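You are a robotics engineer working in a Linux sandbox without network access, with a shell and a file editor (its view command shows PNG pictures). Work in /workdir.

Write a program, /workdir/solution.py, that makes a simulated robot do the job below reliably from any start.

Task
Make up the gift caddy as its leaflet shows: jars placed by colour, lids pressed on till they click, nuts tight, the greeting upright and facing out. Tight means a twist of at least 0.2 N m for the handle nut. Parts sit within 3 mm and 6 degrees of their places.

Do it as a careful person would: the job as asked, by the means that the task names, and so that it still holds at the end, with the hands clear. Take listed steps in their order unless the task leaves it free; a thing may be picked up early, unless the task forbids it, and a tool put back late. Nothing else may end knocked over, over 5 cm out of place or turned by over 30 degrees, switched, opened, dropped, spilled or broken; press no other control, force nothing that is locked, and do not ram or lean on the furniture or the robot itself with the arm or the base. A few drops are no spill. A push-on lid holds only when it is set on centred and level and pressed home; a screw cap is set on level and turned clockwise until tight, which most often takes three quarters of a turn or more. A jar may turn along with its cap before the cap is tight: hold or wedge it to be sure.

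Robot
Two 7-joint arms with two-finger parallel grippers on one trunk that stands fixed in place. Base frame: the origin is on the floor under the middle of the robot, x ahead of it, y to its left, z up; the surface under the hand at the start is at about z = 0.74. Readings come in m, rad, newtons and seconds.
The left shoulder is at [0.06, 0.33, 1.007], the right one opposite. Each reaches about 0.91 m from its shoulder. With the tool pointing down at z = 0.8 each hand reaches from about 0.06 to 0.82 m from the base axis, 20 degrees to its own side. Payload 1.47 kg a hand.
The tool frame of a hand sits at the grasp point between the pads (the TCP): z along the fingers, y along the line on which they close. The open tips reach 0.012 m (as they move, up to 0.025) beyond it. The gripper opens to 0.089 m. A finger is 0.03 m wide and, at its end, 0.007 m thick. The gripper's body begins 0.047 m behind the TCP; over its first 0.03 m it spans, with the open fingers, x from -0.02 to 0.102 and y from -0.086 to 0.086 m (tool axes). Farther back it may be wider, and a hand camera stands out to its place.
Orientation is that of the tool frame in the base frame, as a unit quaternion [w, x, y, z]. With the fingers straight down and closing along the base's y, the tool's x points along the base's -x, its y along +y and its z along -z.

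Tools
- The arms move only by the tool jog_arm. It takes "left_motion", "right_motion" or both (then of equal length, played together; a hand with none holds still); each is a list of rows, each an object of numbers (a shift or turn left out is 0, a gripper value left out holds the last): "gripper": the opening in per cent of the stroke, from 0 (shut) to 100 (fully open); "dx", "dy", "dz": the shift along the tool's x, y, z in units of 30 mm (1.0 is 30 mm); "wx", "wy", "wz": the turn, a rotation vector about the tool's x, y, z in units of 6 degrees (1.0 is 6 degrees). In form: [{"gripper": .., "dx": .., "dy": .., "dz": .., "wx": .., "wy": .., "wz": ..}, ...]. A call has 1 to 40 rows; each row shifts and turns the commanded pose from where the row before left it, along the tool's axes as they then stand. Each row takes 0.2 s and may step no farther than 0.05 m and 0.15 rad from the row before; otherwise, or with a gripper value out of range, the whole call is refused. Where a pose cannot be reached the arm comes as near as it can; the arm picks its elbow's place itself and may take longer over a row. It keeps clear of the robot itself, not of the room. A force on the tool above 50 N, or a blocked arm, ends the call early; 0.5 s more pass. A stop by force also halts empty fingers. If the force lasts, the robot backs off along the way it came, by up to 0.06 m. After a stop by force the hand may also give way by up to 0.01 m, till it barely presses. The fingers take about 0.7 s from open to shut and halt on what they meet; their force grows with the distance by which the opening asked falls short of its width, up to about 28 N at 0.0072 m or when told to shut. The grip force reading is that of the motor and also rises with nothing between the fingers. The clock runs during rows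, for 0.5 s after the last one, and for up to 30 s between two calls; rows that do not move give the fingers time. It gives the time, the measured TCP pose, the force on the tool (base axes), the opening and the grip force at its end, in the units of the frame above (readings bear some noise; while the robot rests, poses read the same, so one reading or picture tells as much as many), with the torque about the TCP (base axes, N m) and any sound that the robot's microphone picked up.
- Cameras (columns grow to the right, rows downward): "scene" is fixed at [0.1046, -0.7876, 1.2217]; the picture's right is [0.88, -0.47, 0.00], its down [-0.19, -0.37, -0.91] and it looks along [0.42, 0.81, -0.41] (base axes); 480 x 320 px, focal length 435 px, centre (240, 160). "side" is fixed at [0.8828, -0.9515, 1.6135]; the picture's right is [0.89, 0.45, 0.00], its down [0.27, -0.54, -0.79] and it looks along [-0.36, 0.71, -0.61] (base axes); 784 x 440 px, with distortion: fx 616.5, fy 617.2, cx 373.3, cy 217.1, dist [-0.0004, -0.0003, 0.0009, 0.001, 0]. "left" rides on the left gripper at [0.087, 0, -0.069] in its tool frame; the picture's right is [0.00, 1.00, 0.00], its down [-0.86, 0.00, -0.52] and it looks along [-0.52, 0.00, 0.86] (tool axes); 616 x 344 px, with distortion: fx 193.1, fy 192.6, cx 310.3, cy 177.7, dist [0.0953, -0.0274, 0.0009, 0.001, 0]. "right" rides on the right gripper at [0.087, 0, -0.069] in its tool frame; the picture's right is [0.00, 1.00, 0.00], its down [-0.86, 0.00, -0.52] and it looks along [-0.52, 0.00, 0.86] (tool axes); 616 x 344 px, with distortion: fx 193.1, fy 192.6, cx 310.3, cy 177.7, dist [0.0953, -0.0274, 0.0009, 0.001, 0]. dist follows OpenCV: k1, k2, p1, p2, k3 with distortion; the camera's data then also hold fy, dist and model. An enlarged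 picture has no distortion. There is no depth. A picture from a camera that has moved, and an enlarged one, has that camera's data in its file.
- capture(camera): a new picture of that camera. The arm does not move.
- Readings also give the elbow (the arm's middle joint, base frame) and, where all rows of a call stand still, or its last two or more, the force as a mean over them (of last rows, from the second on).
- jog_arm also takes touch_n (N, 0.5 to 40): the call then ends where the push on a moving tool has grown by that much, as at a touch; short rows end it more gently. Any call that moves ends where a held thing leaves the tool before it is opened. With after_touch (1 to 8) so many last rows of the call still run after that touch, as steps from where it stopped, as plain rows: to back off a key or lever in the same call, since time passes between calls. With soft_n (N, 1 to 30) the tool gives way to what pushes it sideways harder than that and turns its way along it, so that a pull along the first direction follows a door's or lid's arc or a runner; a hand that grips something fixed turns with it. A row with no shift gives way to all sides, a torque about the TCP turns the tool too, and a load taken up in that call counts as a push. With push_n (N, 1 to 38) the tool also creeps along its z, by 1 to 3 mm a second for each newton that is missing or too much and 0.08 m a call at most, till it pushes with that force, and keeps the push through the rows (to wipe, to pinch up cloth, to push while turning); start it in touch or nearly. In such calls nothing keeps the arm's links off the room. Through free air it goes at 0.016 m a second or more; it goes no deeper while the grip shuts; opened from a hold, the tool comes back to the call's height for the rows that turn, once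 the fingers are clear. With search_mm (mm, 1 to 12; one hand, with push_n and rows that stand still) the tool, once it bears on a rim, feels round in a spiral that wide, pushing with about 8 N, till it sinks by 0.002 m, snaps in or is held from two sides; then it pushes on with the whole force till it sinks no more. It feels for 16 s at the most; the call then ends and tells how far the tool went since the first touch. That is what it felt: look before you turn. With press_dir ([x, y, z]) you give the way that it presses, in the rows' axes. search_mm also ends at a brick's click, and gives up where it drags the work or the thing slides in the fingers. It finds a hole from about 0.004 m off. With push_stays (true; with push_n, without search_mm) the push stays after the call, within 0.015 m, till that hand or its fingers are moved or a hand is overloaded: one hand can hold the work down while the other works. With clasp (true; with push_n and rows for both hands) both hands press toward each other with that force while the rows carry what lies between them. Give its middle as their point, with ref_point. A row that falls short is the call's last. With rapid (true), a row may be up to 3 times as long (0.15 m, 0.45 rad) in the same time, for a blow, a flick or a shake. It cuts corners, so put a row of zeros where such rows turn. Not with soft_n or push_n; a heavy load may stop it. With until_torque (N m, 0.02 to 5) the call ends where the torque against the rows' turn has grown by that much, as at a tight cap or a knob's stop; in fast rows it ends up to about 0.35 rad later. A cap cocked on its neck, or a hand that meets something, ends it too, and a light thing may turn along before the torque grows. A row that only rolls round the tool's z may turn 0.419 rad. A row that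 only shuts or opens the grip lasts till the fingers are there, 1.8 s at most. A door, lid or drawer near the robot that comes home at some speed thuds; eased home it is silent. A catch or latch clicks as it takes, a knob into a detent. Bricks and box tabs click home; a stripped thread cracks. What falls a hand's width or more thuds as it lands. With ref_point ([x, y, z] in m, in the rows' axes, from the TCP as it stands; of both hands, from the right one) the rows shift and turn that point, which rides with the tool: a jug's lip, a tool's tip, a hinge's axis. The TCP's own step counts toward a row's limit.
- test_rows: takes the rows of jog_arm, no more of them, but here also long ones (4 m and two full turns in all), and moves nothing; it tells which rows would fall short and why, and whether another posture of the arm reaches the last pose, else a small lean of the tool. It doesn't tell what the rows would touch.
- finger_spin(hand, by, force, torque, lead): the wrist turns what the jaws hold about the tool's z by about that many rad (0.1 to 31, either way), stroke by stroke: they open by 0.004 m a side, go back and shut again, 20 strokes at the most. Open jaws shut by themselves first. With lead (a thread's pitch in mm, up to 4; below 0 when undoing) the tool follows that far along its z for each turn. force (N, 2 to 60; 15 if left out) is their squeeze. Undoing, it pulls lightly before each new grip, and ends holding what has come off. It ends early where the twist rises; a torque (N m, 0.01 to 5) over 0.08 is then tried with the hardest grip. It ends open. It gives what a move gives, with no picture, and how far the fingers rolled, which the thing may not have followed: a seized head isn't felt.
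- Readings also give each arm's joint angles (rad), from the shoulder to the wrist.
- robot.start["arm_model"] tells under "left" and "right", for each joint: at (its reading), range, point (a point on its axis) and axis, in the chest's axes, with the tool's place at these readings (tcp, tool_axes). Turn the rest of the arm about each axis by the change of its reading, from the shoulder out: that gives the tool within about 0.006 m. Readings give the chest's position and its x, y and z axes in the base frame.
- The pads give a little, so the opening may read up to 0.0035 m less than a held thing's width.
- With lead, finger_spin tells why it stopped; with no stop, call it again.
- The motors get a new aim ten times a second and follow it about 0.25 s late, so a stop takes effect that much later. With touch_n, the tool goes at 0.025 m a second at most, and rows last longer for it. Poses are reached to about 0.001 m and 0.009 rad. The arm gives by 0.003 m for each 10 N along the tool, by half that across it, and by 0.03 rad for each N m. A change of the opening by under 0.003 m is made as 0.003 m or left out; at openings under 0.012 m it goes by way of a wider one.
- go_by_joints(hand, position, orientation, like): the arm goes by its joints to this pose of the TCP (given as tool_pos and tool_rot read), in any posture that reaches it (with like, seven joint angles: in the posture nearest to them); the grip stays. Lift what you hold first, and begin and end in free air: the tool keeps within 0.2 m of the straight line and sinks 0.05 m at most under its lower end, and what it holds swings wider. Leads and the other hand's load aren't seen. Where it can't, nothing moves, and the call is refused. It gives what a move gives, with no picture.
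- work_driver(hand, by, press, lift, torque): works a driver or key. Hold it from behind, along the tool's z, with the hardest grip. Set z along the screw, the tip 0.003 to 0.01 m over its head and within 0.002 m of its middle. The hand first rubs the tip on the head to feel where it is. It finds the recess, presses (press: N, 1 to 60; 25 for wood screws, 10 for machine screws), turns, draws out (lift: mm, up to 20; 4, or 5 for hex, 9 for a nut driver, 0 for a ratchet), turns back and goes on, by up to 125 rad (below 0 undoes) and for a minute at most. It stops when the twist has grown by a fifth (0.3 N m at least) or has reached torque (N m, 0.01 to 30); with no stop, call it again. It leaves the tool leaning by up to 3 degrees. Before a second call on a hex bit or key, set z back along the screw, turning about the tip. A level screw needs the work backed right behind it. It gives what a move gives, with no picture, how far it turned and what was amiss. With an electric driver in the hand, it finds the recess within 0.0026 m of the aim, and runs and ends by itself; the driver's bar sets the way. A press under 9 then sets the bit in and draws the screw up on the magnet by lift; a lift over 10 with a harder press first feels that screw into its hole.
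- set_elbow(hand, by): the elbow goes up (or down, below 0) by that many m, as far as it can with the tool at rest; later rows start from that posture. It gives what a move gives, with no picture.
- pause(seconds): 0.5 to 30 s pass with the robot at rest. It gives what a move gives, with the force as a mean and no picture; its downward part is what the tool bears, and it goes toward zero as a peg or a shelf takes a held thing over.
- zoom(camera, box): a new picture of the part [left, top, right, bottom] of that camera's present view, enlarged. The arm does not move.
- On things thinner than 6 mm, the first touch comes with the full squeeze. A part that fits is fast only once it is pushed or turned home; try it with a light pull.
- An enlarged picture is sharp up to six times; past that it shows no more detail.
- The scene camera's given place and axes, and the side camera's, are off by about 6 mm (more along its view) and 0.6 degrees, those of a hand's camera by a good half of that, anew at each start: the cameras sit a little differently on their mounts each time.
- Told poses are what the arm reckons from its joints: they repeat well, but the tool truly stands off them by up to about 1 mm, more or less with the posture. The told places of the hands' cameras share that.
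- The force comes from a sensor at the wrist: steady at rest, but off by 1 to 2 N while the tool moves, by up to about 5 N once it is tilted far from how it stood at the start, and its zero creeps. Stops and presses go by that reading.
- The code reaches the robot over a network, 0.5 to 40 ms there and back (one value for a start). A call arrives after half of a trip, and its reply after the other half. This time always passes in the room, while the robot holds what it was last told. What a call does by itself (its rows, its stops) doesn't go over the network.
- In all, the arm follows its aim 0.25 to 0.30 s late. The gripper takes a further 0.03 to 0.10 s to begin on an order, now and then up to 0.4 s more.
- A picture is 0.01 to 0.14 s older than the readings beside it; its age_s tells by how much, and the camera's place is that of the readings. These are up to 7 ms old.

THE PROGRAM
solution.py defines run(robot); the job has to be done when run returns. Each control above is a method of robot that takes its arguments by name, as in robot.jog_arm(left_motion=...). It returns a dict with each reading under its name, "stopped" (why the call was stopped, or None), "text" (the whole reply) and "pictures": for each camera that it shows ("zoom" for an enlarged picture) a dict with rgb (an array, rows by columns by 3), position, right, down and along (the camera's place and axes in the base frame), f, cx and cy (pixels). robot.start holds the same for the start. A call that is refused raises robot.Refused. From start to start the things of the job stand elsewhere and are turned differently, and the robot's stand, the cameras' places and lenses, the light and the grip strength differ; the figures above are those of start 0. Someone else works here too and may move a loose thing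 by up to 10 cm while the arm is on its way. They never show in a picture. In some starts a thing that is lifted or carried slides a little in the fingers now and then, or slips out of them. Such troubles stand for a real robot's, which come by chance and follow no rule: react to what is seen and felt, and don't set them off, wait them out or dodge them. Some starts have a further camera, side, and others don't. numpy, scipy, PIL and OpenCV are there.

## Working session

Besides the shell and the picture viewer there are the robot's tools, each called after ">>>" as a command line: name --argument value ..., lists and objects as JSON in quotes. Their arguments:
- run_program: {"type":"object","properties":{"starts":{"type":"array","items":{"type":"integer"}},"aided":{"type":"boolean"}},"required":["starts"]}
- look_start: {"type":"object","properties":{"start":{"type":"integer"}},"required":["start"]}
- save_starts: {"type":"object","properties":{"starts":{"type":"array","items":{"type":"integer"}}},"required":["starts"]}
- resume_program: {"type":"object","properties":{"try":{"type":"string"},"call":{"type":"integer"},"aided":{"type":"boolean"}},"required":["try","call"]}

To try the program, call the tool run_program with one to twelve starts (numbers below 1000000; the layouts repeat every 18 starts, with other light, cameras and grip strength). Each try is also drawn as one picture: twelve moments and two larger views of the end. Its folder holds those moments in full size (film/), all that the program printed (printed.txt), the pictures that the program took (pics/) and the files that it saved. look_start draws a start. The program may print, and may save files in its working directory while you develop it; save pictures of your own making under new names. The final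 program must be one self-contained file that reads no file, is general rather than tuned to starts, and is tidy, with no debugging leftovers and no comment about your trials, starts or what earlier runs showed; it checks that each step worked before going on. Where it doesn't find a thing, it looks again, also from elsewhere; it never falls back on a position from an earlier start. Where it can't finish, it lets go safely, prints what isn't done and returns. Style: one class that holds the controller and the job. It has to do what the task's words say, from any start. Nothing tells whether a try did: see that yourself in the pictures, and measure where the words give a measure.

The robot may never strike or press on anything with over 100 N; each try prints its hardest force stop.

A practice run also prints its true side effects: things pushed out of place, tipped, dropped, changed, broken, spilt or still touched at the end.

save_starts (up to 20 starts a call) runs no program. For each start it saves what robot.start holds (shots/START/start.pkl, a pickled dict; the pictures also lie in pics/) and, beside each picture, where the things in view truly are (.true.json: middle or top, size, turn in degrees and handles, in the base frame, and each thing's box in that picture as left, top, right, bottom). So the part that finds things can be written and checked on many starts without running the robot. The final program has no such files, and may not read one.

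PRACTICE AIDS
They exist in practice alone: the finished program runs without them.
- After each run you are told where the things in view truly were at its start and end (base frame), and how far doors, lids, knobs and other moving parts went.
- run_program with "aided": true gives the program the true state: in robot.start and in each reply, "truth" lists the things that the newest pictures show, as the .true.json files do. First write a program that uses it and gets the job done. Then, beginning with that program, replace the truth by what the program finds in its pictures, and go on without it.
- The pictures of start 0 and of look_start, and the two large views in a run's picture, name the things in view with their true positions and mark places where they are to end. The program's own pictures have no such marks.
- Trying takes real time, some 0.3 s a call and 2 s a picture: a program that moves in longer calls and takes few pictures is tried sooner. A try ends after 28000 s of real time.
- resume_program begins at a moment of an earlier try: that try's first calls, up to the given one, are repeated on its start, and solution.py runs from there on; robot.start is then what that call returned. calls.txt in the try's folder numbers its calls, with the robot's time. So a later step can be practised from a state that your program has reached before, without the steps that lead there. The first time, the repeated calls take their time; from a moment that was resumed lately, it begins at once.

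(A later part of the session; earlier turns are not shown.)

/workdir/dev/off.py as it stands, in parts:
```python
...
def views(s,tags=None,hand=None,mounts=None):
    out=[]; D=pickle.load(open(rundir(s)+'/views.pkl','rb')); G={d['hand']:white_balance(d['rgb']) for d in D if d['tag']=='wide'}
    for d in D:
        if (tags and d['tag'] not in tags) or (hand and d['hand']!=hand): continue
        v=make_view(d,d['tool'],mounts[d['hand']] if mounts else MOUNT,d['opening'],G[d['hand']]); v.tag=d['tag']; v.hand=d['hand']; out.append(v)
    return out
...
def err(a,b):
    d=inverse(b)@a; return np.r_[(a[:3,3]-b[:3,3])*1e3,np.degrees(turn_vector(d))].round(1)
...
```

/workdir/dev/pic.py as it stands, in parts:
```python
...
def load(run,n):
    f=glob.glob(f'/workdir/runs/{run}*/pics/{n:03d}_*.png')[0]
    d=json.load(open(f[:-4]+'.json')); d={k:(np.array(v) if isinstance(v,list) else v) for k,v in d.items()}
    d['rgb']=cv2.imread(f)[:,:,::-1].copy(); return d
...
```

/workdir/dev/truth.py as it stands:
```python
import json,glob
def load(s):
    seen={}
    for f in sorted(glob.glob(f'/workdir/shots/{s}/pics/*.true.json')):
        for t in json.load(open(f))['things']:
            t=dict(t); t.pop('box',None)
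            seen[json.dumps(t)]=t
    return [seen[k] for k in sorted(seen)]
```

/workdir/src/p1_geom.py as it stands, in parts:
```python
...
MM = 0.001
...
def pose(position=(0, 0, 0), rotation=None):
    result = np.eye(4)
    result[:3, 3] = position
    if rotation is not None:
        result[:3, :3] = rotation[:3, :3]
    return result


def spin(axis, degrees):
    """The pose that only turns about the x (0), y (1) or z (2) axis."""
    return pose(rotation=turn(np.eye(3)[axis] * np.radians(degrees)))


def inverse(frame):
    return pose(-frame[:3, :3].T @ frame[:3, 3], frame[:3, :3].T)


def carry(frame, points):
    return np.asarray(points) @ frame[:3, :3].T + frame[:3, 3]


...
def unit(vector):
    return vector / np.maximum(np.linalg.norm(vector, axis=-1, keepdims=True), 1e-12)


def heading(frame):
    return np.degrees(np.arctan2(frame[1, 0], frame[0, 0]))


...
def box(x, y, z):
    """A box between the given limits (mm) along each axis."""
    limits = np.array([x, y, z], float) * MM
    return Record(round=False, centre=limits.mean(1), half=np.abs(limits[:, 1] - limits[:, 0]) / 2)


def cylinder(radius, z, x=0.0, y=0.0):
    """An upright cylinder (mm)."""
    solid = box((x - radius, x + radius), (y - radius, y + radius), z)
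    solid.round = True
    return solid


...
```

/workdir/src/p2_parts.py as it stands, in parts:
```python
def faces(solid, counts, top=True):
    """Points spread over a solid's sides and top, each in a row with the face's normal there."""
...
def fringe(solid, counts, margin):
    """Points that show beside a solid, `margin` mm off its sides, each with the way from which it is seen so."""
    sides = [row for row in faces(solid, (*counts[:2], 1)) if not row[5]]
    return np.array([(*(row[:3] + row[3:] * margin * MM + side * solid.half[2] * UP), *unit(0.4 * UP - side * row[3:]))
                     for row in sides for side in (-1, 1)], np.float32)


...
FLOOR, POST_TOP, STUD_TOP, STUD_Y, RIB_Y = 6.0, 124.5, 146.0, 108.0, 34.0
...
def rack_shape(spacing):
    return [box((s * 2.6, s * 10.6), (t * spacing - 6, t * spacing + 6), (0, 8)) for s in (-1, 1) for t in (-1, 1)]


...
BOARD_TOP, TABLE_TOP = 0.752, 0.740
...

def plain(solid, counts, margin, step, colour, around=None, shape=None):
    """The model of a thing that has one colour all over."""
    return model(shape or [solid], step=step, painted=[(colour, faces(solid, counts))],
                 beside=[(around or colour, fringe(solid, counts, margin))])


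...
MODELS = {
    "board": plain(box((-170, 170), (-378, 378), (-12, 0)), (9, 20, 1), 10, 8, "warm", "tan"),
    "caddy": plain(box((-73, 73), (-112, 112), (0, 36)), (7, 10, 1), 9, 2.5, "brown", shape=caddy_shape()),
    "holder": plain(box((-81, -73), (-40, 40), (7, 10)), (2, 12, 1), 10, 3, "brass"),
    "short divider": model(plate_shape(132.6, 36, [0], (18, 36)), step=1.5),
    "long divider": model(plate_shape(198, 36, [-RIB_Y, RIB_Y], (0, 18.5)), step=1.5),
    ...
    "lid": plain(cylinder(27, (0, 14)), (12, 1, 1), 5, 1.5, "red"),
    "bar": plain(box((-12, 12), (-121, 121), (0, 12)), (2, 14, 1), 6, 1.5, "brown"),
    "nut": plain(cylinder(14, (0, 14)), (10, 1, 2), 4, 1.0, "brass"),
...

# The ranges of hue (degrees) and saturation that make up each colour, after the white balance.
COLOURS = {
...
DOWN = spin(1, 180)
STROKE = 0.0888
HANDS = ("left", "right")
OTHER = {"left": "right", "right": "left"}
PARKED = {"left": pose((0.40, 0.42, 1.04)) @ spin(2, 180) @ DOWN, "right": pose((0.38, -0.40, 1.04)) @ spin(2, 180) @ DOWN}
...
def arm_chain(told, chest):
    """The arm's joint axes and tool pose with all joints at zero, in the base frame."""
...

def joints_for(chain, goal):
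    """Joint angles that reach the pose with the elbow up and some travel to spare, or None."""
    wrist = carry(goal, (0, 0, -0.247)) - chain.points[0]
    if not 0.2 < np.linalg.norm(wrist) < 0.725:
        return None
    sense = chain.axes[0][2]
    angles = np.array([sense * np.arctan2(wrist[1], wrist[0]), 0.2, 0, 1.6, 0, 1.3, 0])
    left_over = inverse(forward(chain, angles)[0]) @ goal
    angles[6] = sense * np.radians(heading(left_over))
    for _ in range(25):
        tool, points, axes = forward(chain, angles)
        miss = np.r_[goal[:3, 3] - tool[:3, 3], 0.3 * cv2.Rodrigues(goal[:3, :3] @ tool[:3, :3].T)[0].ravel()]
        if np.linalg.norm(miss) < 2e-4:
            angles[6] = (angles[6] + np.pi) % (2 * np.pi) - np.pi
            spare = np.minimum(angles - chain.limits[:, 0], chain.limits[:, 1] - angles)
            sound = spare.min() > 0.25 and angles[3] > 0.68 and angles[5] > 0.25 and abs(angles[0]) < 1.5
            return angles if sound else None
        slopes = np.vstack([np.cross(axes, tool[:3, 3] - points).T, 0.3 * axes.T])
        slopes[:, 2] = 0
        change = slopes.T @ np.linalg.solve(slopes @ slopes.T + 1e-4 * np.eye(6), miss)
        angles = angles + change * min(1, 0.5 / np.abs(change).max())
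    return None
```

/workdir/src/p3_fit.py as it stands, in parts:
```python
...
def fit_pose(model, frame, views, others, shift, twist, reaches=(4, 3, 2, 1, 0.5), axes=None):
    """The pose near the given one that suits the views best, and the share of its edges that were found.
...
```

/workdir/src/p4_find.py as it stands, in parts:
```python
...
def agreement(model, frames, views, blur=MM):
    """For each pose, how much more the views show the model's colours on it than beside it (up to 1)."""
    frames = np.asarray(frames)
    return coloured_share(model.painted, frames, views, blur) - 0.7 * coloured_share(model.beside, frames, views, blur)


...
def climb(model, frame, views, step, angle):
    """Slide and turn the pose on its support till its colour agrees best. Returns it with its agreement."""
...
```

View /workdir/dev/a.png

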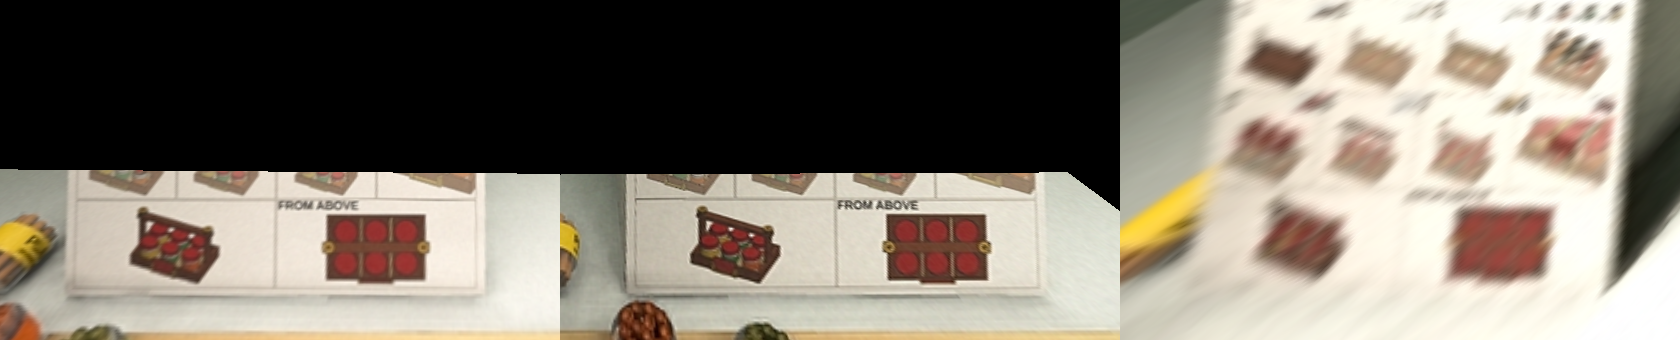

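View /workdir/shots/1/pics/000_side.png

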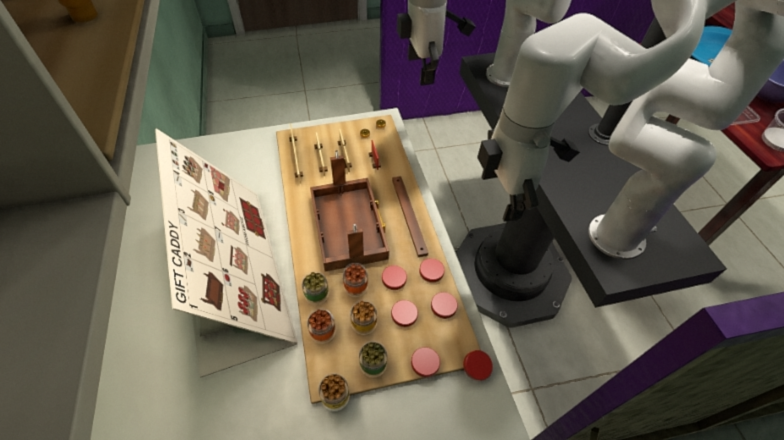

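```bash
cd /workdir; python3 - <<'E'
s=open('src/p2_parts.py').read()
s=s.replace('''def plain(solid, counts, margin, step, colour, around=None, shape=None):
    """The model of a thing that has one colour all over."""
    return model(shape or [solid], step=step, painted=[(colour, faces(solid, counts))],
                 beside=[(around or colour, fringe(solid, counts, margin))])
''','''def plain(solid, counts, margin, step, colour, around=None, shape=None, holes=()):
    """The model of a thing that has one colour all over. A hole is drawn as a flat disc."""
    shape = shape or [solid]
    return model(shape, shape + list(holes), step, painted=[(colour, faces(solid, counts))],
                 beside=[(around or colour, fringe(solid, counts, margin))])


def leaflet_model():
    """The leaflet's sheet, known by the two dark pictures in its lowest row."""
    def spread(ys, zs):
        return np.array([(0, y * MM, z * MM, -1, 0, 0) for y in ys for z in zs], np.float32)

    return model([box((0, 4), (-210, 210), (0, 330))], step=10,
                 painted=[("warm", spread((-140, -120, -100, -80, -60, 75, 95, 115), (30, 45, 60, 72)))],
                 beside=[("warm", np.vstack([spread((-190, -170, -30, 0, 30, 165, 190), (20, 45, 70)),
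                                             spread(range(-180, 181, 40), (3, 96))]))])
''')
s=s.replace('''(2, 14, 1), 6, 1.5, "brown"),''','''(2, 14, 1), 6, 1.5, "brown",
                 holes=[cylinder(3.5, (11, 12.25), y=y) for y in (-STUD_Y, STUD_Y)]),''')
s=s.replace('''    "holder": plain''','''    "leaflet": leaflet_model(),
    "holder": plain''')
s=s.replace('''# The ranges of hue''','''# The table's front and right edges are given in the board's frame, and so are the racks with the plates that they hold.
TABLE = model([box((-192, 400), (-404, 800), (-40, -12))], step=40)
RACKS = [(kind, pose((x * MM, y * MM, 0)), model(rack_shape(spacing))) for kind, x, y, spacing in (
    ("short divider", -4.5, -240, 46.5), ("short divider", 60.5, -240, 46.5),
    ("long divider", 125.5, -260, 70), ("plaque", -79.5, -200, 21.5))]

# The ranges of hue''')
s=s.replace('''def joints_for(chain, goal):
    """Joint angles that reach the pose with the elbow up and some travel to spare, or None."""
    wrist = carry(goal, (0, 0, -0.247)) - chain.points[0]
    if not 0.2 < np.linalg.norm(wrist) < 0.725:
        return None
''','''def stretch(chain, goal):
    """How far the wrist's last bend lies from the shoulder with the tool at this pose."""
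    wrist = carry(goal, (0, 0, -0.247)) - chain.points[0]
    return np.linalg.norm(wrist - 0.076 * unit(wrist - (wrist @ goal[:3, 2]) * goal[:3, 2]))


def joints_for(chain, goal):
    """Joint angles that reach the pose with the elbow up and some travel to spare, or None."""
    if not 0.15 < stretch(chain, goal) < FULL_STRETCH:
        return None
    wrist = carry(goal, (0, 0, -0.247)) - chain.points[0]
''').replace("STROKE = 0.0888\n","STROKE = 0.0888\nFULL_STRETCH = 0.645\n")
open('src/p2_parts.py','w').write(s)
s=open('src/p4_find.py').read()
s+='''def find_leaflet(views, board):
    """The pose of the leaflet that leans behind the board, or None."""
    frames = [board @ pose((x, y, TABLE_TOP - BOARD_TOP)) @ spin(2, yaw) @ spin(1, 29)
              for x in np.arange(0.17, 0.3, 0.012) for y in np.arange(-0.12, 0.22, 0.012) for yaw in range(-20, 21, 5)]
    model = MODELS["leaflet"]
    frame, score = climb(model, frames[agreement(model, frames, views, 0.006).argmax()], views, 0.008, 2)
    return frame if score > 0.5 else None


'''
open('src/p4_find.py','w').write(s)
E
cd dev; cat > t.py <<'E'
from off import *
M=pickle.load(open('mounts.pkl','rb')); ims=[]; L={}
for s in range(18):
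    b=M[s]['board']; vs=views(s,['wide','tile'],None,M[s]); f=find_leaflet(vs,b); L[s]=f
    out=[]
    for kind,fr,rm in RACKS:
        f2,found=fit_pose(MODELS[kind],b@fr,vs[:3],[],(2,2,.01),(.01,.01,1),(3,2,1,.5)); out.append(f'{err(f2,b@fr)[:2]}{found:.2f}')
    print(s,None if f is None else ((inverse(b)@f)[:2,3]*1e3).round(),None if f is None else (round(heading(f)),agreement(MODELS['leaflet'],[f],vs)[0].round(2).item()),*out)
pickle.dump(L,open('leaf.pkl','wb'))
st=pickle.load(open('/workdir/shots/0/start.pkl','rb')); ch=arm_chain(st['arm_model']['left'],pose(st['chest position']))
for tilt in (0,20,45,-20):
  for z in (.78,.95):
    for x in np.arange(.9,.4,-.002):
        g=pose((x,.33,z))@spin(2,180)@spin(1,tilt)@DOWN; q=joints_for(ch,g)
        if q is not None: print(tilt,z,round(x-.06,3),round(stretch(ch,g),3),q.round(2)); break
E
python3 t.py
```

```text
0 [199.  55.] (-1, 0.98) [0.2 1.1]0.87 [-0.1  1.2]0.85 [-0.   1.1]0.85 [-0.1  0.5]0.87
1 [204.  55.] (6, 0.96) [0.7 1. ]0.81 [0.7 1.2]0.89 [0.9 1.3]0.84 [ 0.6 -0.1]0.89
2 [ 201. -111.] (2, 0.98) [0.2 0.8]0.92 [-0.1  0.4]0.92 [-0.3  0.2]0.80 [ 0.  -1.4]0.83
3 [215. -42.] (-5, 0.98) [0.2 0.5]0.91 [-0.1  0.5]0.95 [-0.1  0.5]0.94 [ 0.  -0.6]0.82
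4 [207.  75.] (3, 0.98) [-0.5 -1. ]0.79 [-0.9 -1.2]0.78 [-0.7 -0.9]0.82 [-1.1 -1.5]0.74
5 [203. -63.] (0, 0.98) [-0.3 -0.2]0.79 [-0.1  1. ]0.85 [-0.3  1. ]0.86 [-0.4  1. ]0.82
6 [204.  97.] (-1, 0.98) [0.  1.7]0.89 [-0.4 -1.2]0.92 [-0.3 -1.9]0.87 [-0.1 -1.7]0.87
7 [210. -42.] (-1, 0.98) [-0.2 -0.1]0.80 [-0.3 -0.2]0.91 [-0.4 -0. ]0.92 [-0.2 -0.5]0.95
8 [211. -13.] (5, 0.98) [1.7 0.4]0.78 [0.7 1.4]0.83 [0.5 0. ]0.87 [ 1.2 -1.6]0.85
9 [201. -18.] (-2, 0.98) [ 0.2 -0.2]0.84 [-0.1 -0.3]0.83 [-0.2 -0.8]0.87 [0.2 0.5]0.86
10 [206. -45.] (-1, 0.98) [0.  0.6]0.77 [-0.1  0.3]0.86 [-0.2  0.1]0.89 [ 0.3 -0.1]0.90
11 [184.  75.] (-2, 0.98) [-0.3 -0.3]0.75 [-0.3 -0.7]0.85 [-0.3 -0.8]0.81 [-0.2 -1.8]0.89
12 [218.  49.] (-8, 0.99) [-0.3  0.5]0.77 [-0.3 -0.1]0.87 [-0.4 -0.4]0.78 [-0.1 -0.4]0.88
13 [218.  35.] (2, 0.98) [ 0.2 -0.6]0.79 [-0.  -0.8]0.90 [-0.2 -1. ]0.92 [ 0.4 -1.7]0.91
14 [198.   4.] (-5, 0.98) [-0.7  0.1]0.94 [-1.  -0.3]0.83 [-1.1 -0.5]0.83 [-1.1 -1.1]0.81
15 [209.  60.] (4, 0.98) [-0.6  0.1]0.87 [-0.7 -0.6]0.80 [-0.8 -0.7]0.82 [-0.6 -0.4]0.86
16 [188.  76.] (0, 0.98) [0.8 0.3]0.72 [-0.5  1.6]0.68 [-0.8  0. ]0.60 [-0.4 -0.5]0.73
17 [209.  -4.] (-6, 0.96) [-0.5  1.4]0.88 [-0.6  1.3]0.87 [-0.2  0.7]0.76 [-0.8  1.3]0.83
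0 0.78 0.718 0.642 [-0.    1.21  0.    0.69  0.    1.25 -0.  ]
0 0.95 0.69 0.643 [-0.    0.94  0.    0.68  0.    1.52 -0.  ]
20 0.78 0.798 0.643 [-0.    1.27  0.    0.68  0.    0.84 -0.  ]
20 0.95 0.78 0.642 [-0.    1.    0.    0.7   0.    1.09 -0.  ]
45 0.95 0.84 0.615 [-0.    0.94  0.    1.05  0.    0.37 -0.  ]
-20 0.78 0.628 0.642 [-0.    1.18  0.    0.7  -0.    1.61 -0.  ]
-20 0.95 0.596 0.641 [-0.    0.91  0.    0.71 -0.    1.87 -0.  ]
```

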